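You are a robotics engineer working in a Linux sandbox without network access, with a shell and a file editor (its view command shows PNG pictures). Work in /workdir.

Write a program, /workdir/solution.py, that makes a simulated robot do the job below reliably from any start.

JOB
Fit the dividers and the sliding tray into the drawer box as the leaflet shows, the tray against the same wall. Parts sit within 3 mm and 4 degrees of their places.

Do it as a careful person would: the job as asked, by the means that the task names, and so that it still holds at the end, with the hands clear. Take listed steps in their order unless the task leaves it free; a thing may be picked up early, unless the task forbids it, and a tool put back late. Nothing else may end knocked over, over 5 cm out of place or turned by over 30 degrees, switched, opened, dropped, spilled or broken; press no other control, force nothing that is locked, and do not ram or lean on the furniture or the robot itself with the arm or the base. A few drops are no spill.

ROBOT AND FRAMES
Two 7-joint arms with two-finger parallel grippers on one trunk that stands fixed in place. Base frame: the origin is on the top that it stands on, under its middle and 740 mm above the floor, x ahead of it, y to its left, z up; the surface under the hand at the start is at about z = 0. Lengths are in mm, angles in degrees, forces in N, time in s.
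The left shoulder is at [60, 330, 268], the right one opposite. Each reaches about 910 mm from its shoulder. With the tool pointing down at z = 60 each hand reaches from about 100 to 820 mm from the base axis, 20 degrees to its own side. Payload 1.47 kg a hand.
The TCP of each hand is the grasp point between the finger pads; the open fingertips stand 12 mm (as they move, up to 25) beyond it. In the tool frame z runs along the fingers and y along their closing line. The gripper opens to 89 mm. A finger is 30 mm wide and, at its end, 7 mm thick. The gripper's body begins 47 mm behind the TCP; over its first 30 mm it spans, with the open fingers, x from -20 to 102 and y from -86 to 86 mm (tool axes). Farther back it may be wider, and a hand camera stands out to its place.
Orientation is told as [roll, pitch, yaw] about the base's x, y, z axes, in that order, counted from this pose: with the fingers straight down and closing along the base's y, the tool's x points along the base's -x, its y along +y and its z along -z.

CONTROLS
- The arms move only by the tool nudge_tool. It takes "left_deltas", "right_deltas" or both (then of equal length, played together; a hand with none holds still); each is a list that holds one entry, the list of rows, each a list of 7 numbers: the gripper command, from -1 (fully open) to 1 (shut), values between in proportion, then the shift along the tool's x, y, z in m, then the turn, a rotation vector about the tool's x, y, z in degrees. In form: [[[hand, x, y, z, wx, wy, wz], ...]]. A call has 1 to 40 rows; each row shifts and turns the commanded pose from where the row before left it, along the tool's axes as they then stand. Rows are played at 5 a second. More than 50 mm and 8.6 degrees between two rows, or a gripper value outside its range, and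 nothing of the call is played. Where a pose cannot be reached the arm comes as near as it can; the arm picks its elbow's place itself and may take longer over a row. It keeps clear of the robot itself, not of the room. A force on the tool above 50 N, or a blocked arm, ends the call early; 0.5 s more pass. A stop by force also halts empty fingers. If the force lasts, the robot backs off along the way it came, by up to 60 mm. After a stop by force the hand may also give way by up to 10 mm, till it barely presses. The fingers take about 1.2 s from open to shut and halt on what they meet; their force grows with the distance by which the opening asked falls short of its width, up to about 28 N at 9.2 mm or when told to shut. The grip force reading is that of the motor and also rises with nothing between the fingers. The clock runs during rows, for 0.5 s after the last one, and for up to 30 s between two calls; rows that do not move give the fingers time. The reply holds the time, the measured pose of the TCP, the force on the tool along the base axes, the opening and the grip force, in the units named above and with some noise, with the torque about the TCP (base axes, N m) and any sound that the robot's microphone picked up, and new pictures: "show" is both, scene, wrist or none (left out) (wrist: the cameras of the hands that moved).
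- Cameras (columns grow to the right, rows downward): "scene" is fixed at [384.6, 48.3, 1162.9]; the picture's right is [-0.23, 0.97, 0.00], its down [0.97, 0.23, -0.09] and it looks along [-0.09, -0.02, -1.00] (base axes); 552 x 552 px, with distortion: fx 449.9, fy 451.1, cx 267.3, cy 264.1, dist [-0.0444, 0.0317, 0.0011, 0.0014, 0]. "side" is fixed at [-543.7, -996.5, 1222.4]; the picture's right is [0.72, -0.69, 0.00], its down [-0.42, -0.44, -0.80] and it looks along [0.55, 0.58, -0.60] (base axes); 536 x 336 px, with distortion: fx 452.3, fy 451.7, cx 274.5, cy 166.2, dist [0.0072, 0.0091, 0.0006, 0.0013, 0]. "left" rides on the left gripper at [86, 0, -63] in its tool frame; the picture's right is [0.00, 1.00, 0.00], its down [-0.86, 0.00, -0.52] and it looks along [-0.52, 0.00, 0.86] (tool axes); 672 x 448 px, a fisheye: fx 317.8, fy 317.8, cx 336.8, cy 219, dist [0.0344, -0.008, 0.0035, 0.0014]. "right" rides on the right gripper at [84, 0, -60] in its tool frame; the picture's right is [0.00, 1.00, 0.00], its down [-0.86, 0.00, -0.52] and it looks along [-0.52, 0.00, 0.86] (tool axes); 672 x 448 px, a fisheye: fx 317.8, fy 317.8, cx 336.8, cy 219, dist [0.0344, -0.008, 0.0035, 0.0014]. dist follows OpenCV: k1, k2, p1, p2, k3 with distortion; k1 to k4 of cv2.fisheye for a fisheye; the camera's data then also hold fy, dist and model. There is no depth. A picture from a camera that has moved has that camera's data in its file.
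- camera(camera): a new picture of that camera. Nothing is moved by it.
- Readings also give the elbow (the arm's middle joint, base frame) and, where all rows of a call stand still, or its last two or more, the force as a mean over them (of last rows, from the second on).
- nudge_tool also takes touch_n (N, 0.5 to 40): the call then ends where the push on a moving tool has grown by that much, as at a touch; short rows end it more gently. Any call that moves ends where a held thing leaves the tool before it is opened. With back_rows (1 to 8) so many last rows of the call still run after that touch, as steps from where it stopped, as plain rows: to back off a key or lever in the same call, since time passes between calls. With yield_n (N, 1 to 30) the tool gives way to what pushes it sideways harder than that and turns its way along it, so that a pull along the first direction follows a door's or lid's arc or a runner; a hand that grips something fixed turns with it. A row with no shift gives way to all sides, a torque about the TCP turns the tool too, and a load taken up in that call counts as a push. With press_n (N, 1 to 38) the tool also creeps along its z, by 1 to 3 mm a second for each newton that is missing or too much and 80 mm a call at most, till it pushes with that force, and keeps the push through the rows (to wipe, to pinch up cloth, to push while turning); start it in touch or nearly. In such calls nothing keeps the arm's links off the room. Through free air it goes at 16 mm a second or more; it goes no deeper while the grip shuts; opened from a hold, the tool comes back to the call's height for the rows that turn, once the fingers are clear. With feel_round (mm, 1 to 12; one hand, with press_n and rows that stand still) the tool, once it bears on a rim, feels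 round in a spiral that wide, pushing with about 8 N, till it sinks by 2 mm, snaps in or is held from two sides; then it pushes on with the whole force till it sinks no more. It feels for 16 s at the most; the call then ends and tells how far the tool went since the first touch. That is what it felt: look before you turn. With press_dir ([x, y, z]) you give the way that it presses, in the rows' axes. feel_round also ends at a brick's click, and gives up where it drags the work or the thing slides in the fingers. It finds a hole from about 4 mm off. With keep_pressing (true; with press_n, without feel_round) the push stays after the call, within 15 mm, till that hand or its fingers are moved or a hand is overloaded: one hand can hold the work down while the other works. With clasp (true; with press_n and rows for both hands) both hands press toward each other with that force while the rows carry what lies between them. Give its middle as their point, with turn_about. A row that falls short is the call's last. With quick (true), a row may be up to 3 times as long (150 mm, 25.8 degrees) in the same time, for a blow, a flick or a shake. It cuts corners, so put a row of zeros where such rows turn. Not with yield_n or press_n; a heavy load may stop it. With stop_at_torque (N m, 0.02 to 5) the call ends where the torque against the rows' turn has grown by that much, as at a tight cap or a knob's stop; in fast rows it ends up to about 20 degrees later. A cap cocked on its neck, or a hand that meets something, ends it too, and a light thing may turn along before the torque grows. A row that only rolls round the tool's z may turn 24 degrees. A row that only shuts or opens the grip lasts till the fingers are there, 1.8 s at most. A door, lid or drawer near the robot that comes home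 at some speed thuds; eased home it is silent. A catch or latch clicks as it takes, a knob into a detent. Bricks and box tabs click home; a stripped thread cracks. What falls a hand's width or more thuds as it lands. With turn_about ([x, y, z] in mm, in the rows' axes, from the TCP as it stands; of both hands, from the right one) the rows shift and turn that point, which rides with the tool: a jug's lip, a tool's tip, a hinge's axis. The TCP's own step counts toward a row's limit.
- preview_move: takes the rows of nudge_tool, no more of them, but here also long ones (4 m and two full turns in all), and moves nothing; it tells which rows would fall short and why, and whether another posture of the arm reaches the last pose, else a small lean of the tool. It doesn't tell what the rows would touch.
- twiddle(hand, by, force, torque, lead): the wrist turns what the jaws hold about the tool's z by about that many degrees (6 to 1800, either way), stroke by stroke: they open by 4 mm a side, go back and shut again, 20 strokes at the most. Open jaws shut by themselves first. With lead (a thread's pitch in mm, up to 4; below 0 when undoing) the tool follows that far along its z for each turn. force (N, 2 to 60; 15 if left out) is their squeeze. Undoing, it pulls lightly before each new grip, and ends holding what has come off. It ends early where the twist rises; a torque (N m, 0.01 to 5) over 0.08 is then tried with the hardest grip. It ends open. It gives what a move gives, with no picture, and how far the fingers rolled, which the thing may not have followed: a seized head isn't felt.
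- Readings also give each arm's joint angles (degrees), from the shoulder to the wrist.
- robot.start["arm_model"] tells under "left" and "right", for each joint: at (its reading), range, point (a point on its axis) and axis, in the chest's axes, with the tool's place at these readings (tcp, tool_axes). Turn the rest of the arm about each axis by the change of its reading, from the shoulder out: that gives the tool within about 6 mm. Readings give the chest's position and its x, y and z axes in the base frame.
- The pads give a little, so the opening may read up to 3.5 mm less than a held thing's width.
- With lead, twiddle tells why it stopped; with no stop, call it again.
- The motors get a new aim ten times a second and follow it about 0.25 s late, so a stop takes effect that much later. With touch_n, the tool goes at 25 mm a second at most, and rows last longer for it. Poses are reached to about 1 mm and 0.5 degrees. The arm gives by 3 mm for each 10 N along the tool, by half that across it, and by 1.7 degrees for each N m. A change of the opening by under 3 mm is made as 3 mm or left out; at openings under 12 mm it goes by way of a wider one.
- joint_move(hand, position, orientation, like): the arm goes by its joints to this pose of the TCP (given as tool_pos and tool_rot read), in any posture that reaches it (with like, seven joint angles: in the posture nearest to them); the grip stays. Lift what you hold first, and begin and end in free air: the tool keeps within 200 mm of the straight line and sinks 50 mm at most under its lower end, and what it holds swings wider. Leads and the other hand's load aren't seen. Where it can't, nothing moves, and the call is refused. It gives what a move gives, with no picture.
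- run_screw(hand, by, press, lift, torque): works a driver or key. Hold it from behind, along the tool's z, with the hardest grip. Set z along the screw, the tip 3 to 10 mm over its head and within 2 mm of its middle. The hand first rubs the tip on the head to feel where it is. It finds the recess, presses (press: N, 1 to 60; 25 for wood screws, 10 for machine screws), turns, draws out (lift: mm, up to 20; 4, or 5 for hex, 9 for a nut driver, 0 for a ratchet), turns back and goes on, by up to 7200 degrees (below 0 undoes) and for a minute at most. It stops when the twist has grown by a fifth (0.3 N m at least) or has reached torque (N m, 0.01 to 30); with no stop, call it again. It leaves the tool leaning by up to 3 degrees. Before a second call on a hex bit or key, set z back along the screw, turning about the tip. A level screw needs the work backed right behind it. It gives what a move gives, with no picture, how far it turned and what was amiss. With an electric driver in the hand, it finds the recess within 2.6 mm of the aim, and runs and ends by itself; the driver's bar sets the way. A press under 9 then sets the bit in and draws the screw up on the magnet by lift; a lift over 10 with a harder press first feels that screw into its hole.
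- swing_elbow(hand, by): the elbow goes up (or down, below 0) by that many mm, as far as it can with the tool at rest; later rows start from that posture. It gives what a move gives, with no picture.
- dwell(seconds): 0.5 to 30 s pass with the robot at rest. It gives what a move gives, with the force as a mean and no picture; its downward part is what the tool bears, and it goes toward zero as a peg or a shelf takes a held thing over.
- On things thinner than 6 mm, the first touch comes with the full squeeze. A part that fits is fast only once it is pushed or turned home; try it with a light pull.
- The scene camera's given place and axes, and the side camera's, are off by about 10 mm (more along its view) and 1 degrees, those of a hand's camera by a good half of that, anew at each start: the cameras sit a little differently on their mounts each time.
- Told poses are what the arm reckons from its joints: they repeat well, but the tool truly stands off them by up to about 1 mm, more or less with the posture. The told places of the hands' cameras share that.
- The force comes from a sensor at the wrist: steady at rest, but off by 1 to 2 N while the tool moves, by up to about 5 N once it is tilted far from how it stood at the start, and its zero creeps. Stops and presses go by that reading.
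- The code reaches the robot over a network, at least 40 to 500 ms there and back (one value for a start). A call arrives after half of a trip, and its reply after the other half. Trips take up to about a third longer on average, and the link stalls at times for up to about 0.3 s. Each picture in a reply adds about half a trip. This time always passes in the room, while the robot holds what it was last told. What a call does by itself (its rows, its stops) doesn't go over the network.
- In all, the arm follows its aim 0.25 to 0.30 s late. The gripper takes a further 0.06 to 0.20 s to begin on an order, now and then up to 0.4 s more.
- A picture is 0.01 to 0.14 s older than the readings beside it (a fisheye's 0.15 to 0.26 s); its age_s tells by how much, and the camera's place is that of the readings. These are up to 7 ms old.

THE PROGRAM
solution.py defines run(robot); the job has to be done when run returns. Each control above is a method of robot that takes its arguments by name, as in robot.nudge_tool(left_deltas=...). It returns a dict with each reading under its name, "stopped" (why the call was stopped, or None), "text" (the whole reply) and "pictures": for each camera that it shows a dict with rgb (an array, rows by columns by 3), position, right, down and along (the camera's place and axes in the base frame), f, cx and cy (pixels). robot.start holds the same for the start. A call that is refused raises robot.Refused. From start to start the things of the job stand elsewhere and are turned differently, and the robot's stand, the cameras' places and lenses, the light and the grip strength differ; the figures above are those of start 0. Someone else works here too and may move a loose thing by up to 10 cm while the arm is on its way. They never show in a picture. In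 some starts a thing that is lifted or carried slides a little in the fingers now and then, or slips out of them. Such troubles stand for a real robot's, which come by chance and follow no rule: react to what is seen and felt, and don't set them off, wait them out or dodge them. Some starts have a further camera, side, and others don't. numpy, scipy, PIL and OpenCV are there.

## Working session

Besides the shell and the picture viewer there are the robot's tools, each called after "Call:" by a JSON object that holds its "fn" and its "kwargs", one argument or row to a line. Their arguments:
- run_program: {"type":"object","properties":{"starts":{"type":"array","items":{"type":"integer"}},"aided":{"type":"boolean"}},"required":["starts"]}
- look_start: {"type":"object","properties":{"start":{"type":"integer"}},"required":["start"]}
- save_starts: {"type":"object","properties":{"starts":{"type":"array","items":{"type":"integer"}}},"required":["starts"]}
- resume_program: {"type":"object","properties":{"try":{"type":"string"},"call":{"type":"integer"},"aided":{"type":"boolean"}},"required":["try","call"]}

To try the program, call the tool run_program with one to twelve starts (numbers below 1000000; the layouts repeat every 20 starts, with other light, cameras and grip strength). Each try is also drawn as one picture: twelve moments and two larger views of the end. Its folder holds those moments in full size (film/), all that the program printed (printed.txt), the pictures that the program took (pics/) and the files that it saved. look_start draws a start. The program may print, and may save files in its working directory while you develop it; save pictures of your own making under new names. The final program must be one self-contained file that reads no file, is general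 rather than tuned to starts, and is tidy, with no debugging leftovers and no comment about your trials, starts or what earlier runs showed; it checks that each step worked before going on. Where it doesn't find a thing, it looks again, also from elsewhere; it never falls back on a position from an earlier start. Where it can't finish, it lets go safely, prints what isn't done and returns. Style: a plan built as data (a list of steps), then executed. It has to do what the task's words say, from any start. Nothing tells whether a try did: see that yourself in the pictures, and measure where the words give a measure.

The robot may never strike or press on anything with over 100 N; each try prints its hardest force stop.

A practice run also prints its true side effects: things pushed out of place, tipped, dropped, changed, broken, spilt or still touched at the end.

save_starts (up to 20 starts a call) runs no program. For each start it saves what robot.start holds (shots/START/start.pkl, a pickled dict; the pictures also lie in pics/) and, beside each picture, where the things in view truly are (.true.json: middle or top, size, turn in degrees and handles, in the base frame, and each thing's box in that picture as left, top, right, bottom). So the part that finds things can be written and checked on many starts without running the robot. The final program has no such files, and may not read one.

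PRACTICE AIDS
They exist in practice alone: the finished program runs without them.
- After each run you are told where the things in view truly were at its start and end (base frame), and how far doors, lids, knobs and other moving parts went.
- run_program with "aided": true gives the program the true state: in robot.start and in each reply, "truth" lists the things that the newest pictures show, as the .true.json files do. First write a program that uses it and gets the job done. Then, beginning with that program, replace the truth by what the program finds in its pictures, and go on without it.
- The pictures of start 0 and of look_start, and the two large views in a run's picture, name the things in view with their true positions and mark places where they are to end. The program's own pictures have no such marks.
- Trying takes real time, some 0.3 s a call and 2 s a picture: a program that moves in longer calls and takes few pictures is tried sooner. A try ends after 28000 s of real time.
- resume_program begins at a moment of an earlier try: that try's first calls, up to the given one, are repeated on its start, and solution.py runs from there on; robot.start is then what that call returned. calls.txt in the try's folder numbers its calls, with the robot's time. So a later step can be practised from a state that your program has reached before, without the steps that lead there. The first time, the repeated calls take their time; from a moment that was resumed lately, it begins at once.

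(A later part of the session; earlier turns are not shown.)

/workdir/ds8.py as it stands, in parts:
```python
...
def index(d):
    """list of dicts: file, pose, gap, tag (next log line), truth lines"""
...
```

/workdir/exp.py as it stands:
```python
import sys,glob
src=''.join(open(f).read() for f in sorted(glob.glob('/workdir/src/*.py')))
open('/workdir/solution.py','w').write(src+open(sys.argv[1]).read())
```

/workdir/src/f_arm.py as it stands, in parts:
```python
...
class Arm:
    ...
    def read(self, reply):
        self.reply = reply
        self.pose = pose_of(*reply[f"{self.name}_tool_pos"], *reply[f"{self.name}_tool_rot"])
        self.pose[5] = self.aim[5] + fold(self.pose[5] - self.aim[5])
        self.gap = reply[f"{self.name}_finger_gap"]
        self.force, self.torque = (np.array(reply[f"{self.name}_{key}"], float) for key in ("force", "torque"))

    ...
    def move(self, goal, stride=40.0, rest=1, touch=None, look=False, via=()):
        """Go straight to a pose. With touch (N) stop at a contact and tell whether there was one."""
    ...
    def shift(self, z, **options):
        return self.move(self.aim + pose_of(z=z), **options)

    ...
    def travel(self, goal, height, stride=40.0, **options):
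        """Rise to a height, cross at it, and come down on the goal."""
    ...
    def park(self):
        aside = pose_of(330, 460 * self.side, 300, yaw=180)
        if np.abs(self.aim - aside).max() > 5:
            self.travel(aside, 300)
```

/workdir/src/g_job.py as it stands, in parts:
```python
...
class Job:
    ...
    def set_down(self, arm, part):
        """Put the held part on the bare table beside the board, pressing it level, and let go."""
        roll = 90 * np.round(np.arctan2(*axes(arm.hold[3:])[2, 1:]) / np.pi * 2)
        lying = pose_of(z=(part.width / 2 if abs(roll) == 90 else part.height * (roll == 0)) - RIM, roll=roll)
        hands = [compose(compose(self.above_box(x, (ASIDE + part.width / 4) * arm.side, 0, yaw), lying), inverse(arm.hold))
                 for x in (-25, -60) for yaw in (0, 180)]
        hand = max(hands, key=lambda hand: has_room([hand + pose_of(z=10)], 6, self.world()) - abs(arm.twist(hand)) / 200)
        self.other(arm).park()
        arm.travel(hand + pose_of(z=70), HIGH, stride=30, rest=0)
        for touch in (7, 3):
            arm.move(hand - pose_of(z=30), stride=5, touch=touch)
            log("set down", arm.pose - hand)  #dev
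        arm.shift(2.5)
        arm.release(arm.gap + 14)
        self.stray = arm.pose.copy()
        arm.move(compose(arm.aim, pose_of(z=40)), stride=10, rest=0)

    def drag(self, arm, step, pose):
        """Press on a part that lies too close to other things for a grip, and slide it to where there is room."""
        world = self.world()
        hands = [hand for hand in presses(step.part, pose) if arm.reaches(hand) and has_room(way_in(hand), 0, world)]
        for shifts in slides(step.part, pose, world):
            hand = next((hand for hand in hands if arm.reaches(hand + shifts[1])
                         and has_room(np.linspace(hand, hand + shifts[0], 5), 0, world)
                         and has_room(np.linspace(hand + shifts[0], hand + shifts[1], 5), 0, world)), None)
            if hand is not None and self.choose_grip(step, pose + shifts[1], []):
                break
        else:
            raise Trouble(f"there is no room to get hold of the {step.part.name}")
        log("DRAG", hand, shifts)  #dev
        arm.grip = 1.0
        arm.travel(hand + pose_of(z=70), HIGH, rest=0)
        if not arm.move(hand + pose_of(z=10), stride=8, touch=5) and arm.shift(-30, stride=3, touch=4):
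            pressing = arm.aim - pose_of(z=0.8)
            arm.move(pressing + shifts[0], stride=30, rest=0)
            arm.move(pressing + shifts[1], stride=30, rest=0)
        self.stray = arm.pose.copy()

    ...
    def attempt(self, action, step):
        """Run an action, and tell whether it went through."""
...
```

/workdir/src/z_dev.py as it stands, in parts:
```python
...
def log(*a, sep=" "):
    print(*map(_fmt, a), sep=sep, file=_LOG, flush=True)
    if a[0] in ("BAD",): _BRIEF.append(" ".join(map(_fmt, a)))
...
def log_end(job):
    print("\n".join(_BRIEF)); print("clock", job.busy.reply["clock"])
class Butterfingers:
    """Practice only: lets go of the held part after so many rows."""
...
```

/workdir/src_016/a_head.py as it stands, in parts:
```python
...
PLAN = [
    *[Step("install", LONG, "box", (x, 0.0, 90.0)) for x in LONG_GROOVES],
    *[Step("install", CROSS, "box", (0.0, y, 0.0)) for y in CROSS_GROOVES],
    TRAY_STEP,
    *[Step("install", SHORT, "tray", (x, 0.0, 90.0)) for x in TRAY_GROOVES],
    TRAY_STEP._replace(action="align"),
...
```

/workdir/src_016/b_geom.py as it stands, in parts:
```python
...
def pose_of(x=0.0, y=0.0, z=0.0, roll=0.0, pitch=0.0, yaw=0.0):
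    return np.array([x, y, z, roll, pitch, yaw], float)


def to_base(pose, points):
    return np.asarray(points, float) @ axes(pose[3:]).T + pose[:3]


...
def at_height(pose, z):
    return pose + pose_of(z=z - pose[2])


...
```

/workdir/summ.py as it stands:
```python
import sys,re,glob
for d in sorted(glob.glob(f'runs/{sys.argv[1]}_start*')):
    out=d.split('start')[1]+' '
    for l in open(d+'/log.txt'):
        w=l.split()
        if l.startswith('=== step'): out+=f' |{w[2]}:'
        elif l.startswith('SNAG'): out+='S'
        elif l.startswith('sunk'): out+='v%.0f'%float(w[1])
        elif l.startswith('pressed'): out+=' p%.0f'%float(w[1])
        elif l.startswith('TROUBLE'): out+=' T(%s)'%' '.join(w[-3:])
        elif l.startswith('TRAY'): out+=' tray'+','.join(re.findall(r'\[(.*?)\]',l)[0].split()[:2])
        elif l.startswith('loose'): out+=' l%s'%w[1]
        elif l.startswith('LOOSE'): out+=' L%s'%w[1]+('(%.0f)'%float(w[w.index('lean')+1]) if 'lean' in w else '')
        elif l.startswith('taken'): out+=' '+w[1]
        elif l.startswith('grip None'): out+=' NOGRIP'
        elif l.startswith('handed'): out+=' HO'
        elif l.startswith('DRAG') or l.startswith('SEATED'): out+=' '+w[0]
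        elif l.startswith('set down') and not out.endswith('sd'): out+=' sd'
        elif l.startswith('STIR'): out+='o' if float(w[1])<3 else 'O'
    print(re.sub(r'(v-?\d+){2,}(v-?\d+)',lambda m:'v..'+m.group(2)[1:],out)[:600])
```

```bash
cd /workdir; python3 summ.py 019; grep -E "^(LOOSE|DRAG|grip|taken|handed|set down|TROUBLE|offer)" runs/019_start157/log.txt | cut -c1-190 | head -40
```

```text
157  |2: l0.78 L0.80(90) NOGRIP DRAG l0.82 L0.79(90) NOGRIP DRAG l0.80 L0.79(89) NOGRIP DRAG l0.82 L0.80(90) NOGRIP DRAG T(got hold of) l0.83 L0.83(90) edges HO sd l0.70 L0.74(0) topv-0 p-1
LOOSE 0.80 [376.08  79.61  28.13  90.14   0.14   0.01] lean 90.14 err [ 1.08  0.11 -0.81] 0.00 90
grip None
DRAG [376.09 102.1   56.25   0.     0.   -89.99] (array([-0., 15.,  0.,  0.,  0.,  0.]), array([-40.,  15.,   0.,   0.,   0.,   0.]))
LOOSE 0.79 [ 374.18   81.14   29.04  -90.2     0.14 -179.82] lean 90.20 err [1.11 0.64 0.12] 0.00 90
grip None
DRAG [374.1  103.63  57.2    0.     0.   -89.82] (array([-0.05, 15.  ,  0.  ,  0.  ,  0.  ,  0.  ]), array([-40.05,  14.87,   0.  ,   0.  ,   0.  ,   0.  ]))
LOOSE 0.79 [ 374.35   82.61   29.38  -89.29    0.12 -179.57] lean 89.29 err [1.18 0.11 0.1 ] 0.00 90
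grip None
DRAG [374.17 105.14  57.38   0.     0.   -89.57] (array([-0.11, 15.  ,  0.  ,  0.  ,  0.  ,  0.  ]), array([-40.11,  14.7 ,   0.  ,   0.  ,   0.  ,   0.  ]))
LOOSE 0.80 [ 338.97   87.82   29.26  -89.71    0.2  -178.25] lean 89.71 err [1.28 0.3  0.14] 2.00 90
grip None
DRAG [338.27 110.32  57.26   0.     0.   -88.25] (array([-0.46, 14.99,  0.  ,  0.  ,  0.  ,  0.  ]), array([-0.46, 14.99,  0.  ,  0.  ,  0.  ,  0.  ]))
TROUBLE the cross divider could not be got hold of
LOOSE 0.83 [338.54  94.81  29.09  90.17  -0.18   1.73] lean 90.17 err [ 0.86 -0.7   0.16] 2.00 90
grip Grip(side='edges', hand=array([209.61, 113.39,  39.91,   0.18, -14.18,   1.69]), hold=array([121.77, -22.5 , -41.85, -90.  , -14.  , 180.  ]), thickness=45.0, opening=61.0, spare=10, pl
taken edges [-0.28  0.02 -0.66 -0.1   0.18 -0.09] 44.90
handed [ 0.25 -0.2   0.03  0.06 -0.11  0.03] False 5.90
set down [  1.3    0.84  -0.3    0.     0.3  359.91]
set down [  0.5    0.94  -0.3    0.     0.3  359.91]
LOOSE 0.74 [ 358.65 -566.76   44.73    0.41   -0.17   -0.26] lean 0.44 err [-0.28  0.4  -0.77] 0.00 0
grip Grip(side='top', hand=array([ 358.63, -566.81,   51.67,   -0.41,    0.17,  179.74]), hold=array([ 0.  ,  0.  , -6.94,  0.  ,  0.  ,  0.  ]), thickness=6.0, opening=22.0, spare=np.float6
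taken top [-0.37 -0.11 -0.77 -0.19 -0.18  0.06] 5.90
offer [ 0.39 -0.06 -0.47 -0.2   0.    0.18]
```

```bash
cd /workdir; cat > ex/e24.py <<'E'
def run(robot):
    job = Job(robot); arm = job.left
    def where():
        arm.move(at_height(arm.aim, 130), look=True)
        return np.array(min((t["centre"] for t in arm.reply["truth"] if t["name"] == "cross divider" and t["tilt"] > 50), key=lambda c: c[1]))
    arm.grip = 1.0
    arm.travel(pose_of(375, 105, 130, yaw=270), 200)
    c = where()
    for deep, stride in ((0.8, 30), (2, 30), (3.5, 30), (2, 6), (5, 30)):
        for way in ((0, 22), (25, 0), (-25, 0), (0, -22)):
            arm.move(pose_of(c[0], max(c[1], 100), 67, yaw=270))
            arm.shift(-30, stride=3, touch=4)
            p = arm.aim - pose_of(z=deep)
            arm.move(p); f0 = arm.force.copy()
            if way[1] < 0: way = (0, max(way[1], 100 - p[1]))
            arm.move(p + pose_of(*way), stride=stride, rest=0); f = arm.force.copy()
            n = where(); print(deep, stride, way, "moved", (n - c)[:2], "now", n[:2], f0[2], f); c = n
E
python3 exp.py ex/e24.py
```

```text
(no output)
```

Call:
{"fn": "resume_program", "kwargs": {
  "try": "017_start157",
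  "call": 135,
  "aided": true
}}

```text
start 157: the program crashed; ended at 441 s after 63 calls; force stops 1, the hardest at 50 N; side effects: tea cross1 is still touched; picture: runs/020_start157/film.png
truly, at the start (base frame, mm): long divider middle [371.0, 193.0, 35.0], turned 0.0 degrees; long divider middle [371.0, 301.0, 35.0], turned 0.0 degrees; cross divider middle [371.0, 121.0, 35.0], turned 0.0 degrees; cross divider middle [371.0, 157.0, 35.0], turned 0.0 degrees; cross divider middle [371.0, 229.0, 35.0], turned 0.0 degrees; cross divider middle [371.0, 265.0, 35.0], turned 0.0 degrees; sliding tray middle [327.0, -317.0, 30.0], turned 91.0 degrees; tray divider middle [301.0, -414.0, 27.0], turned 0.0 degrees; tray divider middle [441.0, -414.0, 27.0], turned 0.0 degrees; tray divider middle [371.0, -454.0, 27.0], turned 0.0 degrees; drawer box middle [371.0, -76.0, 62.0], turned -90.0 degrees; drawer leaflet middle [643.0, -358.0, 133.0], turned -89.0 degrees; drawer kit board middle [371.0, -76.0, 13.0], turned -90.0 degrees; carton leaflet middle [676.0, 95.0, 133.0], turned 90.0 degrees
truly, at the end (base frame, mm): long divider middle [343.0, -76.0, 43.0], turned -90.0 degrees; long divider middle [423.0, -76.0, 43.0], turned -90.0 degrees; cross divider middle [382.0, 118.0, 29.0], turned 1.0 degrees; cross divider middle [371.0, 157.0, 35.0], turned 0.0 degrees; cross divider middle [371.0, 229.0, 35.0], turned 0.0 degrees; cross divider middle [371.0, 265.0, 35.0], turned 0.0 degrees; sliding tray middle [328.0, -317.0, 30.0], turned 91.0 degrees; tray divider middle [302.0, -414.0, 27.0], turned 0.0 degrees; tray divider middle [442.0, -414.0, 27.0], turned 0.0 degrees; tray divider middle [372.0, -454.0, 27.0], turned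 0.0 degrees; drawer kit board middle [371.0, -76.0, 13.0], turned -90.0 degrees; drawer box middle [373.0, -76.0, 62.0], turned -90.0 degrees; carton leaflet middle [676.0, 95.0, 133.0], turned 90.0 degrees; drawer leaflet middle [643.0, -358.0, 133.0], turned -89.0 degrees
0.8 30 (0, 22) moved [1. 6.] now [376. 108.] 2.2 [-1.2 -2.2  3.4]
0.8 30 (25, 0) moved [24.  0.] now [400. 108.] 2.1 [-1.7  0.   2.1]
0.8 30 (-25, 0) moved [-24.  -1.] now [376. 107.] 2.2 [ 1.3 -0.3  1.5]
0.8 30 (0, np.float64(-6.900000000000006)) moved [ 1. -3.] now [377. 104.] 2.4 [-0.4  0.8  3.1]
2 30 (0, 22) moved [ 0. 11.] now [377. 115.] 4.4 [-0.2 -3.   5. ]
2 30 (25, 0) moved [23.  0.] now [400. 115.] 4.5 [-3.3 -0.5  6.6]
2 30 (-25, 0) moved [-23.   0.] now [377. 115.] 4.7 [ 2.5 -0.4  4.3]
2 30 (0, np.float64(-14.900000000000006)) moved [ 2. -3.] now [379. 112.] 4.3 [0.4 4.  6.7]
3.5 30 (0, 22) moved [-1. 15.] now [378. 127.] 6.8 [ 0.  -2.6  9. ]
3.5 30 (25, 0) moved [25.  0.] now [403. 127.] 6.8 [-4.7 -1.6 10.9]
3.5 30 (-25, 0) moved [-24.   0.] now [379. 127.] 6.7 [ 3.7 -1.3  7.2]
Traceback (most recent call last):
  File "solution.py", line 1357, in run
    arm.move(p + pose_of(*way), stride=stride, rest=0); f = arm.force.copy()
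    ~~~~~~~~^^^^^^^^^^^^^^^^^^^^^^^^^^^^^^^^^^^^^^^^^^
  File "solution.py", line 739, in move
    raise Trouble(f"the {self.name} hand was stopped")
<run_path>.Trouble: the left hand was stopped
```

```bash
cd /workdir; cat > ex/e24.py <<'E'
def run(robot):
    job = Job(robot); arm = job.left
    def where():
        arm.move(at_height(arm.aim, 130), look=True)
        return np.array(min((t["centre"] for t in arm.reply["truth"] if t["name"] == "cross divider" and t["tilt"] > 50), key=lambda c: c[1]))
    arm.grip = 1.0
    arm.travel(pose_of(375, 105, 130, yaw=270), 200)
    c = where()
    for deep, amp, n, touch in ((1.5, 6, 12, 12), (1.5, 6, 12, None), (0.8, 6, 12, 12), (2.5, 6, 12, 12), (1.5, 4, 8, 12)):
        for to in (127, 103):
            arm.move(pose_of(c[0], max(c[1], 101), 67, yaw=270))
            arm.shift(-30, stride=3, touch=4)
            p = arm.aim - pose_of(z=deep); way = pose_of(y=to - p[1])
            via = [p + way * i / n + pose_of(amp * (-1) ** i) for i in range(n)]
            arm.aim, keep = arm.aim, None
            rows_to = arm.rows_to
            hit = arm.move(p + way, stride=100, rest=0, via=via, touch=touch); f = arm.force.copy()
            new = where(); print(deep, amp, touch, "want %.0f" % way[1], "moved", (new - c)[:2], "now", new[:2], hit, f); c = new
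E
python3 exp.py ex/e24.py
```

```text
(no output)
```

Call:
{"fn": "resume_program", "kwargs": {
  "try": "017_start157",
  "call": 135,
  "aided": true
}}

```text
start 157: the program ran to its end; ended at 445 s after 44 calls; force stops 0; side effects: none; picture: runs/021_start157/film.png
truly, at the start (base frame, mm): long divider middle [371.0, 193.0, 35.0], turned 0.0 degrees; long divider middle [371.0, 301.0, 35.0], turned 0.0 degrees; cross divider middle [371.0, 121.0, 35.0], turned 0.0 degrees; cross divider middle [371.0, 157.0, 35.0], turned 0.0 degrees; cross divider middle [371.0, 229.0, 35.0], turned 0.0 degrees; cross divider middle [371.0, 265.0, 35.0], turned 0.0 degrees; sliding tray middle [327.0, -317.0, 30.0], turned 91.0 degrees; tray divider middle [301.0, -414.0, 27.0], turned 0.0 degrees; tray divider middle [441.0, -414.0, 27.0], turned 0.0 degrees; tray divider middle [371.0, -454.0, 27.0], turned 0.0 degrees; drawer box middle [371.0, -76.0, 62.0], turned -90.0 degrees; drawer leaflet middle [643.0, -358.0, 133.0], turned -89.0 degrees; drawer kit board middle [371.0, -76.0, 13.0], turned -90.0 degrees; carton leaflet middle [676.0, 95.0, 133.0], turned 90.0 degrees
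truly, at the end (base frame, mm): long divider middle [343.0, -75.0, 43.0], turned -90.0 degrees; long divider middle [423.0, -76.0, 43.0], turned -90.0 degrees; cross divider middle [377.0, 106.0, 29.0], turned -3.0 degrees; cross divider middle [371.0, 157.0, 35.0], turned 0.0 degrees; cross divider middle [371.0, 229.0, 35.0], turned 0.0 degrees; cross divider middle [371.0, 265.0, 35.0], turned 0.0 degrees; sliding tray middle [328.0, -317.0, 30.0], turned 91.0 degrees; tray divider middle [302.0, -414.0, 27.0], turned 0.0 degrees; tray divider middle [442.0, -414.0, 27.0], turned 0.0 degrees; tray divider middle [372.0, -454.0, 27.0], turned 0.0 degrees; drawer box middle [373.0, -76.0, 62.0], turned -90.0 degrees; drawer kit board middle [371.0, -76.0, 13.0], turned -90.0 degrees; carton leaflet middle [676.0, 95.0, 133.0], turned 90.0 degrees; drawer leaflet middle [643.0, -358.0, 133.0], turned -89.0 degrees
1.5 6 12 want 25 moved [9. 9.] now [384. 111.] False [-0.3  0.1  5.2]
1.5 6 12 want -8 moved [-6. -6.] now [378. 105.] False [-1.2 -0.7  5.5]
1.5 6 None want 22 moved [ 0. 13.] now [378. 118.] False [-0.7 -1.   5. ]
1.5 6 None want -14 moved [ -5. -13.] now [373. 105.] False [-1.3 -0.4  5.2]
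0.8 6 12 want 22 moved [-5. 12.] now [368. 117.] False [-2.  -1.6  3.8]
0.8 6 12 want -13 moved [0. 0.] now [368. 117.] True [0.1 0.1 0. ]
2.5 6 12 want 11 moved [ 8. -1.] now [376. 116.] True [-2.1  0.1  4.2]
2.5 6 12 want -13 moved [ 2. -1.] now [378. 115.] True [-0.8  0.9  2.7]
1.5 4 12 want 12 moved [1. 1.] now [379. 116.] False [-1.  -1.9  2.5]
1.5 4 12 want -13 moved [ -2. -10.] now [377. 106.] False [-1.1  1.3  6. ]
```

```bash
cd /workdir; python3 - <<'E'
p='/workdir/src/g_job.py'; s=open(p).read()
old=s[s.index("            pressing = arm.aim - pose_of(z=0.8)"):s.index("        self.stray = arm.pose.copy()\n\n    def recover")]
s=s.replace(old,'''            pressing, sway = arm.aim - pose_of(z=1.5), pose_of(*to_base(pose_of(yaw=pose[5]), (6, 0, 0)))
            shuffle = [pressing + shifts[0] * i / 12 + sway * (-1) ** i for i in range(12)]  # rides over seams
            if not arm.move(pressing + shifts[0], stride=100, via=shuffle, touch=12):
                arm.move(pressing + shifts[1], stride=5, touch=12)
''')
open(p,'w').write(s)
E
cat > ex/e22.py <<'E'
def run(robot):
    robot = Butterfingers(robot); rng = robot.rng
    job = Job(robot); mode = rng.integers(*MODES)
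    near, far = (4, 14), (14, 34)
    script = [[(0, near), (1, far)],
              [(0, far), (1, near)],
              [(0, None), (1, None), (2, near), (3, far), (4, None), (5, near)],
              [(i, None) for i in range(6)] + [(6, (8, 26)), (7, (8, 30)), (8, (20, 45)), (9, (6, 20)), (10, None)]][mode]
    print("mode", mode)
    pick = job.pick
    for i, fuse in script:
        step = PLAN[i]; log("=== step", i, step); todo = [fuse]
        def armed(*a):
            pick(*a); f = todo.pop() if todo else None; robot.fuse = int(rng.integers(*f)) - 4 if f else None
        job.pick = armed
        for _ in range(3):
            if job.busy.hold is None and job.attempt(getattr(job, step.action), step):
                job.done.append(step); job.stray = None
                break
            job.attempt(job.free_hand, step)
        else:
            print("FAILED", i); break
        robot.fuse = None
    job.busy.park(); log_end(job)
MODES = (3, 4)
E
python3 exp.py ex/e22.py
```

```text
(no output)
```

Call:
{"fn": "run_program", "kwargs": {
  "starts": [164,165,166,167,168,169,170,171,172,173],
  "aided": true
}}

```text
start 164: the program ran to its end; ended at 1176 s after 438 calls; force stops 0; side effects: none; picture: runs/022_start164/film.png
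truly, at the start (base frame, mm): long divider middle [371.0, 293.0, 35.0], turned 0.0 degrees; long divider middle [371.0, 401.0, 35.0], turned 0.0 degrees; cross divider middle [371.0, 221.0, 35.0], turned 0.0 degrees; cross divider middle [371.0, 257.0, 35.0], turned 0.0 degrees; cross divider middle [371.0, 329.0, 35.0], turned 0.0 degrees; cross divider middle [371.0, 365.0, 35.0], turned 0.0 degrees; sliding tray middle [371.0, -221.0, 30.0], turned -90.0 degrees; tray divider middle [301.0, -314.0, 27.0], turned 0.0 degrees; tray divider middle [441.0, -314.0, 27.0], turned 0.0 degrees; tray divider middle [371.0, -354.0, 27.0], turned 0.0 degrees; drawer box middle [371.0, 24.0, 62.0], turned -90.0 degrees; drawer kit board middle [371.0, 24.0, 13.0], turned -90.0 degrees; carton leaflet middle [676.0, 195.0, 133.0], turned 90.0 degrees; drawer leaflet middle [645.0, -311.0, 133.0], turned -91.0 degrees
truly, at the end (base frame, mm): long divider middle [343.0, 23.0, 43.0], turned -90.0 degrees; long divider middle [423.0, 23.0, 43.0], turned -90.0 degrees; cross divider middle [383.0, 107.0, 43.0], turned 0.0 degrees; cross divider middle [383.0, -60.0, 43.0], turned 0.0 degrees; cross divider middle [383.0, -4.0, 43.0], turned 0.0 degrees; cross divider middle [383.0, 51.0, 43.0], turned 0.0 degrees; sliding tray middle [382.0, 111.0, 83.0], turned -90.0 degrees; tray divider middle [301.0, -314.0, 27.0], turned 0.0 degrees; tray divider middle [394.0, -213.0, 15.0], turned 11.0 degrees; tray divider middle [371.0, -354.0, 27.0], turned 0.0 degrees; drawer leaflet middle [645.0, -311.0, 133.0], turned -91.0 degrees
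mode 3
sliding tray: the part slipped out of the fingers
tray divider: the part slipped out of the fingers
tray divider: the right hand was stopped
tray divider: the part slipped out of the fingers
FAILED 7

clock 1175.5

start 165: the program ran to its end; ended at 757 s after 330 calls; force stops 0; side effects: none; picture: runs/022_start165/film.png
truly, at the start (base frame, mm): long divider middle [371.0, 343.0, 35.0], turned 0.0 degrees; long divider middle [371.0, 451.0, 35.0], turned 0.0 degrees; cross divider middle [371.0, 271.0, 35.0], turned 0.0 degrees; cross divider middle [371.0, 307.0, 35.0], turned 0.0 degrees; cross divider middle [371.0, 379.0, 35.0], turned 0.0 degrees; cross divider middle [371.0, 415.0, 35.0], turned 0.0 degrees; sliding tray middle [371.0, -171.0, 30.0], turned -90.0 degrees; tray divider middle [301.0, -264.0, 27.0], turned 0.0 degrees; tray divider middle [441.0, -264.0, 27.0], turned 0.0 degrees; tray divider middle [371.0, -304.0, 27.0], turned 0.0 degrees; drawer box middle [371.0, 74.0, 62.0], turned -90.0 degrees; drawer kit board middle [371.0, 74.0, 13.0], turned -90.0 degrees; drawer leaflet middle [644.0, -264.0, 133.0], turned -89.0 degrees; carton leaflet middle [676.0, 245.0, 133.0], turned 90.0 degrees; label feeder middle [834.0, -105.0, 38.0], turned 90.0 degrees; contents label middle [860.0, -105.0, 75.0], turned 90.0 degrees
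truly, at the end (base frame, mm): long divider middle [342.0, 74.0, 43.0], turned -90.0 degrees; long divider middle [422.0, 73.0, 43.0], turned -90.0 degrees; cross divider middle [382.0, 158.0, 43.0], turned 0.0 degrees; cross divider middle [382.0, -10.0, 43.0], turned 0.0 degrees; cross divider middle [382.0, 45.0, 43.0], turned 0.0 degrees; cross divider middle [382.0, 101.0, 43.0], turned 0.0 degrees; sliding tray middle [381.0, 161.0, 83.0], turned -90.0 degrees; tray divider middle [301.0, -264.0, 27.0], turned 0.0 degrees; tray divider middle [371.0, -40.0, 50.0], turned -6.0 degrees; tray divider middle [371.0, -304.0, 27.0], turned 0.0 degrees; drawer leaflet middle [644.0, -264.0, 133.0], turned -89.0 degrees
mode 3
sliding tray: the part slipped out of the fingers
tray divider: the part slipped out of the fingers
tray divider: there is no room to get hold of the tray divider
tray divider: there is no room to get hold of the tray divider
FAILED 7

clock 757.1

start 166: the program ran to its end; ended at 1119 s after 445 calls; force stops 0; side effects: none; picture: runs/022_start166/film.png
truly, at the start (base frame, mm): long divider middle [371.0, 293.0, 35.0], turned 0.0 degrees; long divider middle [371.0, 401.0, 35.0], turned 0.0 degrees; cross divider middle [371.0, 221.0, 35.0], turned 0.0 degrees; cross divider middle [371.0, 257.0, 35.0], turned 0.0 degrees; cross divider middle [371.0, 329.0, 35.0], turned 0.0 degrees; cross divider middle [371.0, 365.0, 35.0], turned 0.0 degrees; sliding tray middle [371.0, -221.0, 30.0], turned -90.0 degrees; tray divider middle [301.0, -314.0, 27.0], turned 0.0 degrees; tray divider middle [441.0, -314.0, 27.0], turned 0.0 degrees; tray divider middle [371.0, -354.0, 27.0], turned 0.0 degrees; drawer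 box middle [371.0, 24.0, 62.0], turned -90.0 degrees; drawer kit board middle [371.0, 24.0, 13.0], turned -90.0 degrees; drawer leaflet middle [652.0, -313.0, 133.0], turned -89.0 degrees; carton leaflet middle [676.0, 195.0, 133.0], turned 90.0 degrees
truly, at the end (base frame, mm): long divider middle [343.0, 25.0, 43.0], turned -90.0 degrees; long divider middle [423.0, 25.0, 43.0], turned -90.0 degrees; cross divider middle [383.0, 109.0, 43.0], turned 0.0 degrees; cross divider middle [382.0, -60.0, 43.0], turned 0.0 degrees; cross divider middle [382.0, -4.0, 43.0], turned 0.0 degrees; cross divider middle [383.0, 52.0, 43.0], turned 0.0 degrees; sliding tray middle [383.0, 112.0, 83.0], turned -90.0 degrees; tray divider middle [383.0, 113.0, 85.0], turned 90.0 degrees; tray divider middle [325.0, 113.0, 85.0], turned 90.0 degrees; tray divider middle [441.0, 113.0, 85.0], turned 90.0 degrees; drawer leaflet middle [652.0, -313.0, 133.0], turned -89.0 degrees
mode 3
sliding tray: the part slipped out of the fingers
sliding tray: the box is not where it was
tray divider: the part slipped out of the fingers
tray divider: the part slipped out of the fingers
tray divider: the part slipped out of the fingers

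clock 1118.5

start 167: the program ran to its end; ended at 1550 s after 556 calls; force stops 0; side effects: none; picture: runs/022_start167/film.png
truly, at the start (base frame, mm): long divider middle [371.0, 343.0, 35.0], turned 0.0 degrees; long divider middle [371.0, 451.0, 35.0], turned 0.0 degrees; cross divider middle [371.0, 271.0, 35.0], turned 0.0 degrees; cross divider middle [371.0, 307.0, 35.0], turned 0.0 degrees; cross divider middle [371.0, 379.0, 35.0], turned 0.0 degrees; cross divider middle [371.0, 415.0, 35.0], turned 0.0 degrees; sliding tray middle [371.0, -171.0, 30.0], turned -90.0 degrees; tray divider middle [301.0, -264.0, 27.0], turned 0.0 degrees; tray divider middle [441.0, -264.0, 27.0], turned 0.0 degrees; tray divider middle [371.0, -304.0, 27.0], turned 0.0 degrees; drawer box middle [371.0, 74.0, 62.0], turned -90.0 degrees; drawer kit board middle [371.0, 74.0, 13.0], turned -90.0 degrees; drawer leaflet middle [648.0, -271.0, 133.0], turned -90.0 degrees; carton leaflet middle [676.0, 245.0, 133.0], turned 90.0 degrees
truly, at the end (base frame, mm): long divider middle [343.0, 75.0, 43.0], turned -90.0 degrees; long divider middle [423.0, 75.0, 43.0], turned -90.0 degrees; cross divider middle [383.0, 159.0, 43.0], turned 0.0 degrees; cross divider middle [382.0, -8.0, 43.0], turned 0.0 degrees; cross divider middle [383.0, 48.0, 43.0], turned 0.0 degrees; cross divider middle [383.0, 103.0, 43.0], turned 0.0 degrees; sliding tray middle [381.0, 163.0, 83.0], turned -90.0 degrees; tray divider middle [381.0, 163.0, 85.0], turned 90.0 degrees; tray divider middle [323.0, 163.0, 85.0], turned 90.0 degrees; tray divider middle [372.0, -304.0, 27.0], turned 0.0 degrees; drawer leaflet middle [648.0, -271.0, 133.0], turned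 -90.0 degrees
mode 3
sliding tray: the part slipped out of the fingers
tray divider: the part slipped out of the fingers
tray divider: the part slipped out of the fingers
tray divider: no tray divider was found
tray divider: no tray divider was found
FAILED 8

clock 1550.1

start 168: the program ran to its end; ended at 1001 s after 405 calls; force stops 0; side effects: none; picture: runs/022_start168/film.png
truly, at the start (base frame, mm): long divider middle [371.0, 293.0, 35.0], turned 0.0 degrees; long divider middle [371.0, 401.0, 35.0], turned 0.0 degrees; cross divider middle [371.0, 221.0, 35.0], turned 0.0 degrees; cross divider middle [371.0, 257.0, 35.0], turned 0.0 degrees; cross divider middle [371.0, 329.0, 35.0], turned 0.0 degrees; cross divider middle [371.0, 365.0, 35.0], turned 0.0 degrees; sliding tray middle [371.0, -221.0, 30.0], turned -90.0 degrees; tray divider middle [301.0, -314.0, 27.0], turned 0.0 degrees; tray divider middle [441.0, -314.0, 27.0], turned 0.0 degrees; tray divider middle [371.0, -354.0, 27.0], turned 0.0 degrees; drawer box middle [371.0, 24.0, 62.0], turned -90.0 degrees; drawer leaflet middle [640.0, -324.0, 133.0], turned -89.0 degrees; drawer kit board middle [371.0, 24.0, 13.0], turned -90.0 degrees; carton leaflet middle [676.0, 195.0, 133.0], turned 90.0 degrees
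truly, at the end (base frame, mm): long divider middle [341.0, 25.0, 43.0], turned -90.0 degrees; long divider middle [421.0, 25.0, 43.0], turned -90.0 degrees; cross divider middle [381.0, 109.0, 43.0], turned 0.0 degrees; cross divider middle [381.0, -59.0, 43.0], turned 0.0 degrees; cross divider middle [381.0, -3.0, 43.0], turned 0.0 degrees; cross divider middle [381.0, 53.0, 43.0], turned 0.0 degrees; sliding tray middle [381.0, 113.0, 83.0], turned -90.0 degrees; tray divider middle [323.0, 113.0, 85.0], turned 90.0 degrees; tray divider middle [381.0, 113.0, 85.0], turned 90.0 degrees; tray divider middle [440.0, 113.0, 85.0], turned 90.0 degrees; drawer leaflet middle [640.0, -324.0, 133.0], turned -89.0 degrees
mode 3
sliding tray: the part slipped out of the fingers
tray divider: the part slipped out of the fingers
tray divider: the part slipped out of the fingers
tray divider: the part slipped out of the fingers

clock 1001.0

start 169: the program ran to its end; ended at 1176 s after 415 calls; force stops 0; side effects: none; picture: runs/022_start169/film.png
truly, at the start (base frame, mm): long divider middle [371.0, 293.0, 35.0], turned 0.0 degrees; long divider middle [371.0, 401.0, 35.0], turned 0.0 degrees; cross divider middle [371.0, 221.0, 35.0], turned 0.0 degrees; cross divider middle [371.0, 257.0, 35.0], turned 0.0 degrees; cross divider middle [371.0, 329.0, 35.0], turned 0.0 degrees; cross divider middle [371.0, 365.0, 35.0], turned 0.0 degrees; sliding tray middle [371.0, -221.0, 30.0], turned -90.0 degrees; tray divider middle [301.0, -314.0, 27.0], turned 0.0 degrees; tray divider middle [441.0, -314.0, 27.0], turned 0.0 degrees; tray divider middle [371.0, -354.0, 27.0], turned 0.0 degrees; drawer box middle [371.0, 24.0, 62.0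], turned -90.0 degrees; drawer kit board middle [371.0, 24.0, 13.0], turned -90.0 degrees; carton leaflet middle [676.0, 195.0, 133.0], turned 90.0 degrees; drawer leaflet middle [652.0, -305.0, 133.0], turned -91.0 degrees
truly, at the end (base frame, mm): long divider middle [341.0, 25.0, 43.0], turned -90.0 degrees; long divider middle [421.0, 25.0, 43.0], turned -90.0 degrees; cross divider middle [381.0, 109.0, 43.0], turned 0.0 degrees; cross divider middle [381.0, -59.0, 43.0], turned 0.0 degrees; cross divider middle [381.0, -3.0, 43.0], turned 0.0 degrees; cross divider middle [381.0, 53.0, 43.0], turned 0.0 degrees; sliding tray middle [380.0, 112.0, 83.0], turned -90.0 degrees; tray divider middle [301.0, -314.0, 27.0], turned 0.0 degrees; tray divider middle [323.0, 112.0, 85.0], turned 90.0 degrees; tray divider middle [371.0, -354.0, 27.0], turned 0.0 degrees; drawer leaflet middle [652.0, -305.0, 133.0], turned -91.0 degrees
mode 3
sliding tray: the part slipped out of the fingers
tray divider: the part slipped out of the fingers
tray divider: no tray divider was found
tray divider: no tray divider was found
FAILED 7

clock 1176.2

start 170: the program ran to its end; ended at 717 s after 249 calls; force stops 0; side effects: none; picture: runs/022_start170/film.png
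truly, at the start (base frame, mm): long divider middle [371.0, 243.0, 35.0], turned 0.0 degrees; long divider middle [371.0, 351.0, 35.0], turned 0.0 degrees; cross divider middle [371.0, 171.0, 35.0], turned 0.0 degrees; cross divider middle [371.0, 207.0, 35.0], turned 0.0 degrees; cross divider middle [371.0, 279.0, 35.0], turned 0.0 degrees; cross divider middle [371.0, 315.0, 35.0], turned 0.0 degrees; sliding tray middle [371.0, -271.0, 30.0], turned -90.0 degrees; tray divider middle [301.0, -364.0, 27.0], turned 0.0 degrees; tray divider middle [441.0, -364.0, 27.0], turned 0.0 degrees; tray divider middle [371.0, -404.0, 27.0], turned 0.0 degrees; drawer box middle [371.0, -26.0, 62.0], turned -90.0 degrees; drawer kit board middle [371.0, -26.0, 13.0], turned -90.0 degrees; drawer leaflet middle [659.0, -362.0, 133.0], turned -89.0 degrees; carton leaflet middle [676.0, 145.0, 133.0], turned 90.0 degrees
truly, at the end (base frame, mm): long divider middle [340.0, -26.0, 43.0], turned -90.0 degrees; long divider middle [420.0, -26.0, 43.0], turned -90.0 degrees; cross divider middle [371.0, 171.0, 35.0], turned 0.0 degrees; cross divider middle [380.0, -110.0, 43.0], turned 0.0 degrees; cross divider middle [380.0, -54.0, 43.0], turned 0.0 degrees; cross divider middle [390.0, 130.0, 49.0], turned 0.0 degrees; sliding tray middle [371.0, -271.0, 30.0], turned -90.0 degrees; tray divider middle [301.0, -364.0, 27.0], turned 0.0 degrees; tray divider middle [441.0, -364.0, 27.0], turned 0.0 degrees; tray divider middle [371.0, -404.0, 27.0], turned 0.0 degrees; drawer leaflet middle [659.0, -362.0, 133.0], turned -89.0 degrees
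mode 3
cross divider: the part slipped out of the fingers
cross divider: the part slipped out of the fingers
cross divider: there is no room to get hold of the cross divider
cross divider: there is no room to get hold of the cross divider
FAILED 4

clock 716.6

start 171: the program ran to its end; ended at 1749 s after 580 calls; force stops 1, the hardest at 50 N; side effects: none; picture: runs/022_start171/film.png
truly, at the start (base frame, mm): long divider middle [371.0, 293.0, 35.0], turned 0.0 degrees; long divider middle [371.0, 401.0, 35.0], turned 0.0 degrees; cross divider middle [371.0, 221.0, 35.0], turned 0.0 degrees; cross divider middle [371.0, 257.0, 35.0], turned 0.0 degrees; cross divider middle [371.0, 329.0, 35.0], turned 0.0 degrees; cross divider middle [371.0, 365.0, 35.0], turned 0.0 degrees; sliding tray middle [371.0, -221.0, 30.0], turned -90.0 degrees; tray divider middle [301.0, -314.0, 27.0], turned 0.0 degrees; tray divider middle [441.0, -314.0, 27.0], turned 0.0 degrees; tray divider middle [371.0, -354.0, 27.0], turned 0.0 degrees; drawer box middle [371.0, 24.0, 62.0], turned -90.0 degrees; drawer leaflet middle [652.0, -325.0, 133.0], turned -92.0 degrees; drawer kit board middle [371.0, 24.0, 13.0], turned -90.0 degrees; carton leaflet middle [676.0, 195.0, 133.0], turned 90.0 degrees
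truly, at the end (base frame, mm): long divider middle [341.0, 24.0, 43.0], turned -90.0 degrees; long divider middle [421.0, 24.0, 43.0], turned -90.0 degrees; cross divider middle [381.0, 108.0, 43.0], turned 0.0 degrees; cross divider middle [381.0, -60.0, 43.0], turned 0.0 degrees; cross divider middle [381.0, -4.0, 43.0], turned 0.0 degrees; cross divider middle [381.0, 52.0, 43.0], turned 0.0 degrees; sliding tray middle [381.0, 112.0, 83.0], turned -90.0 degrees; tray divider middle [381.0, 111.0, 85.0], turned 90.0 degrees; tray divider middle [323.0, 112.0, 85.0], turned 90.0 degrees; tray divider middle [439.0, 112.0, 85.0], turned -90.0 degrees; drawer leaflet middle [652.0, -325.0, 133.0], turned -92.0 degrees
mode 3
sliding tray: the part slipped out of the fingers
tray divider: the part slipped out of the fingers
tray divider: the right hand was stopped
tray divider: the part slipped out of the fingers
tray divider: the part slipped out of the fingers

clock 1748.3

start 172: the program ran to its end; ended at 1324 s after 425 calls; force stops 0; side effects: none; picture: runs/022_start172/film.png
truly, at the start (base frame, mm): long divider middle [371.0, 243.0, 35.0], turned 0.0 degrees; long divider middle [371.0, 351.0, 35.0], turned 0.0 degrees; cross divider middle [371.0, 171.0, 35.0], turned 0.0 degrees; cross divider middle [371.0, 207.0, 35.0], turned 0.0 degrees; cross divider middle [371.0, 279.0, 35.0], turned 0.0 degrees; cross divider middle [371.0, 315.0, 35.0], turned 0.0 degrees; sliding tray middle [371.0, -271.0, 30.0], turned -90.0 degrees; tray divider middle [301.0, -364.0, 27.0], turned 0.0 degrees; tray divider middle [441.0, -364.0, 27.0], turned 0.0 degrees; tray divider middle [371.0, -404.0, 27.0], turned 0.0 degrees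; drawer box middle [371.0, -26.0, 62.0], turned -90.0 degrees; drawer kit board middle [371.0, -26.0, 13.0], turned -90.0 degrees; drawer leaflet middle [643.0, -344.0, 133.0], turned -90.0 degrees; carton leaflet middle [676.0, 145.0, 133.0], turned 90.0 degrees
truly, at the end (base frame, mm): long divider middle [340.0, -25.0, 43.0], turned -90.0 degrees; long divider middle [420.0, -25.0, 43.0], turned -90.0 degrees; cross divider middle [381.0, 59.0, 43.0], turned 0.0 degrees; cross divider middle [381.0, -109.0, 43.0], turned 0.0 degrees; cross divider middle [381.0, -54.0, 43.0], turned 0.0 degrees; cross divider middle [381.0, 3.0, 43.0], turned 0.0 degrees; sliding tray middle [380.0, 63.0, 83.0], turned -90.0 degrees; tray divider middle [324.0, -33.0, 67.0], turned -15.0 degrees; tray divider middle [441.0, -364.0, 27.0], turned 0.0 degrees; tray divider middle [371.0, -404.0, 27.0], turned 0.0 degrees; drawer leaflet middle [643.0, -344.0, 133.0], turned -90.0 degrees
mode 3
sliding tray: the sliding tray is no longer where it was
sliding tray: the part slipped out of the fingers
tray divider: the part slipped out of the fingers
tray divider: no tray divider was found
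tray divider: no tray divider was found
FAILED 7

clock 1323.7

start 173: the program ran to its end; ended at 1498 s after 554 calls; force stops 0; side effects: none; picture: runs/022_start173/film.png
truly, at the start (base frame, mm): long divider middle [371.0, 293.0, 35.0], turned 0.0 degrees; long divider middle [371.0, 401.0, 35.0], turned 0.0 degrees; cross divider middle [371.0, 221.0, 35.0], turned 0.0 degrees; cross divider middle [371.0, 257.0, 35.0], turned 0.0 degrees; cross divider middle [371.0, 329.0, 35.0], turned 0.0 degrees; cross divider middle [371.0, 365.0, 35.0], turned 0.0 degrees; sliding tray middle [371.0, -221.0, 30.0], turned -90.0 degrees; tray divider middle [301.0, -314.0, 27.0], turned 0.0 degrees; tray divider middle [441.0, -314.0, 27.0], turned 0.0 degrees; tray divider middle [371.0, -354.0, 27.0], turned 0.0 degrees; drawer box middle [371.0, 24.0, 62.0], turned -90.0 degrees; drawer kit board middle [371.0, 24.0, 13.0], turned -90.0 degrees; carton leaflet middle [676.0, 195.0, 133.0], turned 90.0 degrees; drawer leaflet middle [648.0, -315.0, 133.0], turned -91.0 degrees
truly, at the end (base frame, mm): long divider middle [341.0, 25.0, 43.0], turned -90.0 degrees; long divider middle [421.0, 25.0, 43.0], turned -90.0 degrees; cross divider middle [381.0, 109.0, 43.0], turned 0.0 degrees; cross divider middle [381.0, -59.0, 43.0], turned 0.0 degrees; cross divider middle [381.0, -3.0, 43.0], turned 0.0 degrees; cross divider middle [381.0, 53.0, 43.0], turned 0.0 degrees; sliding tray middle [381.0, 113.0, 83.0], turned -90.0 degrees; tray divider middle [323.0, 113.0, 85.0], turned 90.0 degrees; tray divider middle [381.0, 113.0, 85.0], turned 90.0 degrees; tray divider middle [439.0, 113.0, 85.0], turned 90.0 degrees;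 drawer leaflet middle [648.0, -315.0, 133.0], turned -91.0 degrees
mode 3
sliding tray: the part slipped out of the fingers
tray divider: the part slipped out of the fingers
tray divider: no tray divider was found
tray divider: the part slipped out of the fingers
tray divider: the part slipped out of the fingers

clock 1497.5
```

```bash
cd /workdir; sed -i 's/\[:600\]/[:900]/' summ.py; python3 summ.py 022 | sed 's/T(of the fingers)/DROP/g'
```

```text
164  |0:oov..-0 p-0 |1:ov..-0 p-0 |2:v21v-0 p-0 |3:v..5 p-0 |4:ov..4 p-1 |5:v0 p-0 |6: DROP l0.69 L0.67(10) top sd l0.72 L0.76(1) topv0 tray-0.4,-0.32 |7: DROP T(hand was stopped) l0.78 L0.87(92) NOGRIP DRAG l0.84 L0.87(92) NOGRIP DRAG l0.84 L0.87(92) NOGRIP DRAG l0.83 L0.86(88) NOGRIP DRAG l0.85 L0.86(92) NOGRIP DRAG l0.85 L0.87(88) NOGRIP DRAG l0.85 L0.87(88) edges DROP
165  |0:ov0 p-0 |1:oov..4 p-0 |2:v21v0 p0 |3:v..0 p-0 |4:v0 p-0 |5:v..5 p0 |6: DROP l0.74 L0.77(10) top sd l0.83 L0.82(0) topv0 tray-0.44,0.11 |7: DROP l0.71 L0.63(87) NOGRIP T(the tray divider) l0.64 L0.63(86) NOGRIP T(the tray divider)
166  |0:ov..0 p-1 |1:oov..-0 p-1 |2:v21v-0 p-1 |3:v0 p-1 |4:ov-0 p-1 |5:v0 p-1 |6: DROP l0.73 L0.76(9) top sd l0.72 L0.78(0) topv1 T(where it was) l0.69 SEATED tray-0.15,-0.39 |7: DROP l0.49 L0.74(1) topv0 p-0 |8: DROP SEATED p-1 |9: DROP l0.76 L0.80(0) topv-1 p-1 |10: tray0.43,-0.13
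167  |0:oOov..0 p-1 |1:ov..0 p-1 |2:v..0 p-1 |3:ov..-0 p-1 |4:v..0 p-1 |5:ov..-0 p-1 |6: DROP l0.69 L0.74(0) topv1 tray-0.82,-0.16 |7: DROP l0.76 L0.75(90) edges HO sd l0.58 L0.66(0) topv-0 p-1 |8: DROP l0.47 L0.47(8) l0.51 L0.52(27) l0.42 L0.44(7) l0.52 L0.55(1) l0.42 L0.42(6) l0.54 L0.55(1) T(divider was found) l0.47 L0.52(7) l0.51 L0.52(1) l0.45 L0.43(8) l0.55 L0.50(1) l0.44 L0.53(6) l0.53 L0.55(1) T(divider was found)
168  |0:v0 p-1 |1:v0 p-1 |2:v0 p-1 |3:v47v1 p-1 |4:v42v0 p-1 |5:v0 p-1 |6: DROP l0.79 L0.81(11) top sd l0.77 L0.83(0) topv0 tray-0.04,0. |7: DROP l0.67 L0.62(23) top sd l0.60 L0.61(0) topv-1 p-1 |8: DROP SEATED p-1 |9: DROPov-0 p-1 |10: tray0.7,-0.02
169  |0:ov0 p-1 |1:ov-0 p-1 |2:v20v-0 p-1 |3:v0 p-1 |4:v..0 p-1 |5:v-0 p-1 |6: DROP l0.73 L0.75(10) top sd l0.77 L0.81(0) topv0 tray-0.37,-0.16 |7: DROP l0.43 L0.43(6) l0.46 L0.44(4) l0.44 L0.42(11) l0.53 L0.45(6) l0.42 L0.51(9) l0.49 L0.51(0) T(divider was found) l0.44 L0.43(8) l0.53 L0.46(31) l0.46 L0.40(83) l0.51 L0.46(1) l0.38 l0.54 L0.48(7) T(divider was found)
170  |0:v..5 p-1 |1:ov-0 p-1 |2:v-0 p-1 |3: DROPv20v0 p-1 |4: DROP l0.48 L0.42(174) l0.47 L0.46(5) l0.53 L0.54(0) l0.43 L0.45(4) l0.44 L0.72(1) NOGRIP T(the cross divider) l0.54 L0.56(0) l0.60 L0.60(0) NOGRIP T(the cross divider)
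171  |0:ov..-0 p-1 |1:v21v0 p-1 |2:v21v-0 p-1 |3:v0 p-1 |4:v20v-0 p-1 |5:v21v-0 p-1 |6: DROP l0.77 L0.76(11) top sd l0.74 L0.81(1) topv0 tray0.52,-0.16 |7: DROP l0.77 L0.86(91) NOGRIP DRAG l0.85 L0.88(90) NOGRIP DRAG l0.85 L0.86(89) NOGRIP DRAG T(hand was stopped) l0.84 L0.86(89) NOGRIP DRAG l0.85 L0.87(89) NOGRIP DRAG l0.85 L0.87(90) NOGRIP DRAG l0.83 L0.88(91) edges HO sd l0.56 L0.65(0) topoov1 p-1 |8: DROP SEATED p-1 |9: DROP l0.61 L0.64(86) edges HO sd l0.59 L0.67(1) topov0 p-1 |10: tray0.72,-0.14
172  |0:v24v-0 p-0 |1:v..0 p-0 |2:v20v-0 p-0 |3:v1 p-0 |4:v-0 p-0 |5:ov..0 p-0 |6: T(where it was) DROP l0.77 L0.76(10) top sd l0.71 L0.81(0) topv0 tray0.42,0.02 |7: DROP l0.39 l0.44 L0.51(5) l0.54 L0.42(5) l0.52 L0.47(2) l0.48 L0.46(6) l0.46 L0.47(3) T(divider was found) l0.35 l0.44 L0.46(3) l0.51 L0.51(5) l0.54 L0.42(2) l0.42 L0.51(5) l0.49 L0.44(3) T(divider was found)
173  |0:ov-0 p-0 |1:ov..0 p-0 |2:v21v0 p-0 |3:v0 p-0 |4:v..0 p-0 |5:v..0 p0 |6: DROP l0.66 L0.69(10) top sd l0.75 L0.77(0) topv-0 tray0.27,-0.04 |7: DROP l0.64 L0.66(27) top sd l0.53 L0.51(1) l0.48 L0.56(1) l0.52 L0.52(2) l0.46 L0.50(6) l0.45 L0.52(5) l0.37 T(divider was found) l0.47 L0.59(1) topv-1 p-1 |8: DROP SEATED p-1 |9: DROP l0.75 L0.71(87) edges HO sd l0.45 L0.43(2) l0.33 l0.42 L0.62(2) topoov-1 p-1 |10: tray-0.01,-0.07
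```

```bash
cd /workdir; python3 - <<'E'
import glob,re
n=0;c=0
for d in sorted(glob.glob('runs/0*_start*')):
    try: L=open(d+'/log.txt').read().split('\n')
    except: continue
    step=None; held=None
    for i,l in enumerate(L):
        if l.startswith('=== step'): step=l.split()[2]
        if l.startswith('held') or l.startswith('taken'): held=i; c+=1
        if 'slipped out' in l and 'TROUBLE' in l and 'practice' not in L[i-1]:
            mv=[x for x in L[held:i] if x.startswith('  .')] if held else []
            m=re.match(r'  \. (\w) \[(.*?)\] err \[(.*?)\].*gap (\S+) t \S+ +(.*)',L[i-1])
            if m: print(d[5:],step,L[held][:9] if held else '',len(mv),[round(float(a)+float(b)) for a,b in zip(m[2].split()[:3],m[3].split()[:3])],m[4],m[5][:40])
print(c,'carries')
E
```

```text
008_start100 2 held [369 1 [370, 321, 98] 0.00 stopped in row 4 (left hand): the held t
008_start100 2 held [369 1 [369, 322, 98] 0.00 stopped in row 4 (left hand): the held t
008_start100 2 held [368 1 [370, 322, 98] 0.00 stopped in row 4 (left hand): the held t
008_start100 5 held [369 1 [370, 465, 87] 0.00 stopped in row 4 (left hand): the held t
008_start102 2 held [370 2 [369, 270, 187] 0.00 stopped in row 4 (left hand): the held t
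008_start102 5 held [370 3 [402, 256, 178] 0.00 PIC stopped in row 6 (left hand): the he
008_start103 0 held [370 3 [361, 89, 177] 0.00 PIC stopped in row 4 (left hand): the he
012_start114 1 held [369 3 [421, -20, 183] 0.00 PIC stopped in row 17 (left hand): the h
012_start116 0 held [370 4 [341, 24, 170] 0.00 stopped in row 3 (left hand): the held t
012_start116 0 held [371 2 [371, 400, 181] 0.00 stopped in row 4 (left hand): the held t
012_start118 0 held [369 2 [369, 295, 181] 0.00 heard: thud
012_start123 2 held [371 1 [371, 121, 97] 0.00 stopped in row 4 (left hand): the held t
012_start123 2 held [370 2 [370, 121, 194] 0.00 stopped in row 4 (left hand): the held t
017_start159 1 held [371 4 [421, 26, 170] 0.00 stopped in row 3 (left hand): the held t
018_start157 2 taken top 3 [385, 102, 186] 0.00 PIC stopped in row 6 (left hand): the he
022_start164 7 held [ 44 3 [371, -87, 166] 0.00 PIC stopped in row 9 (right hand): the h
022_start164 7 taken edg 1 [411, -209, 61] 0.00 stopped in row 5 (right hand): the held 
022_start170 3 held [370 1 [370, 280, 84] 0.00 stopped in row 4 (left hand): the held t
022_start170 4 held [370 3 [397, 51, 182] 0.00 PIC stopped in row 10 (left hand): the h
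683 carries
```

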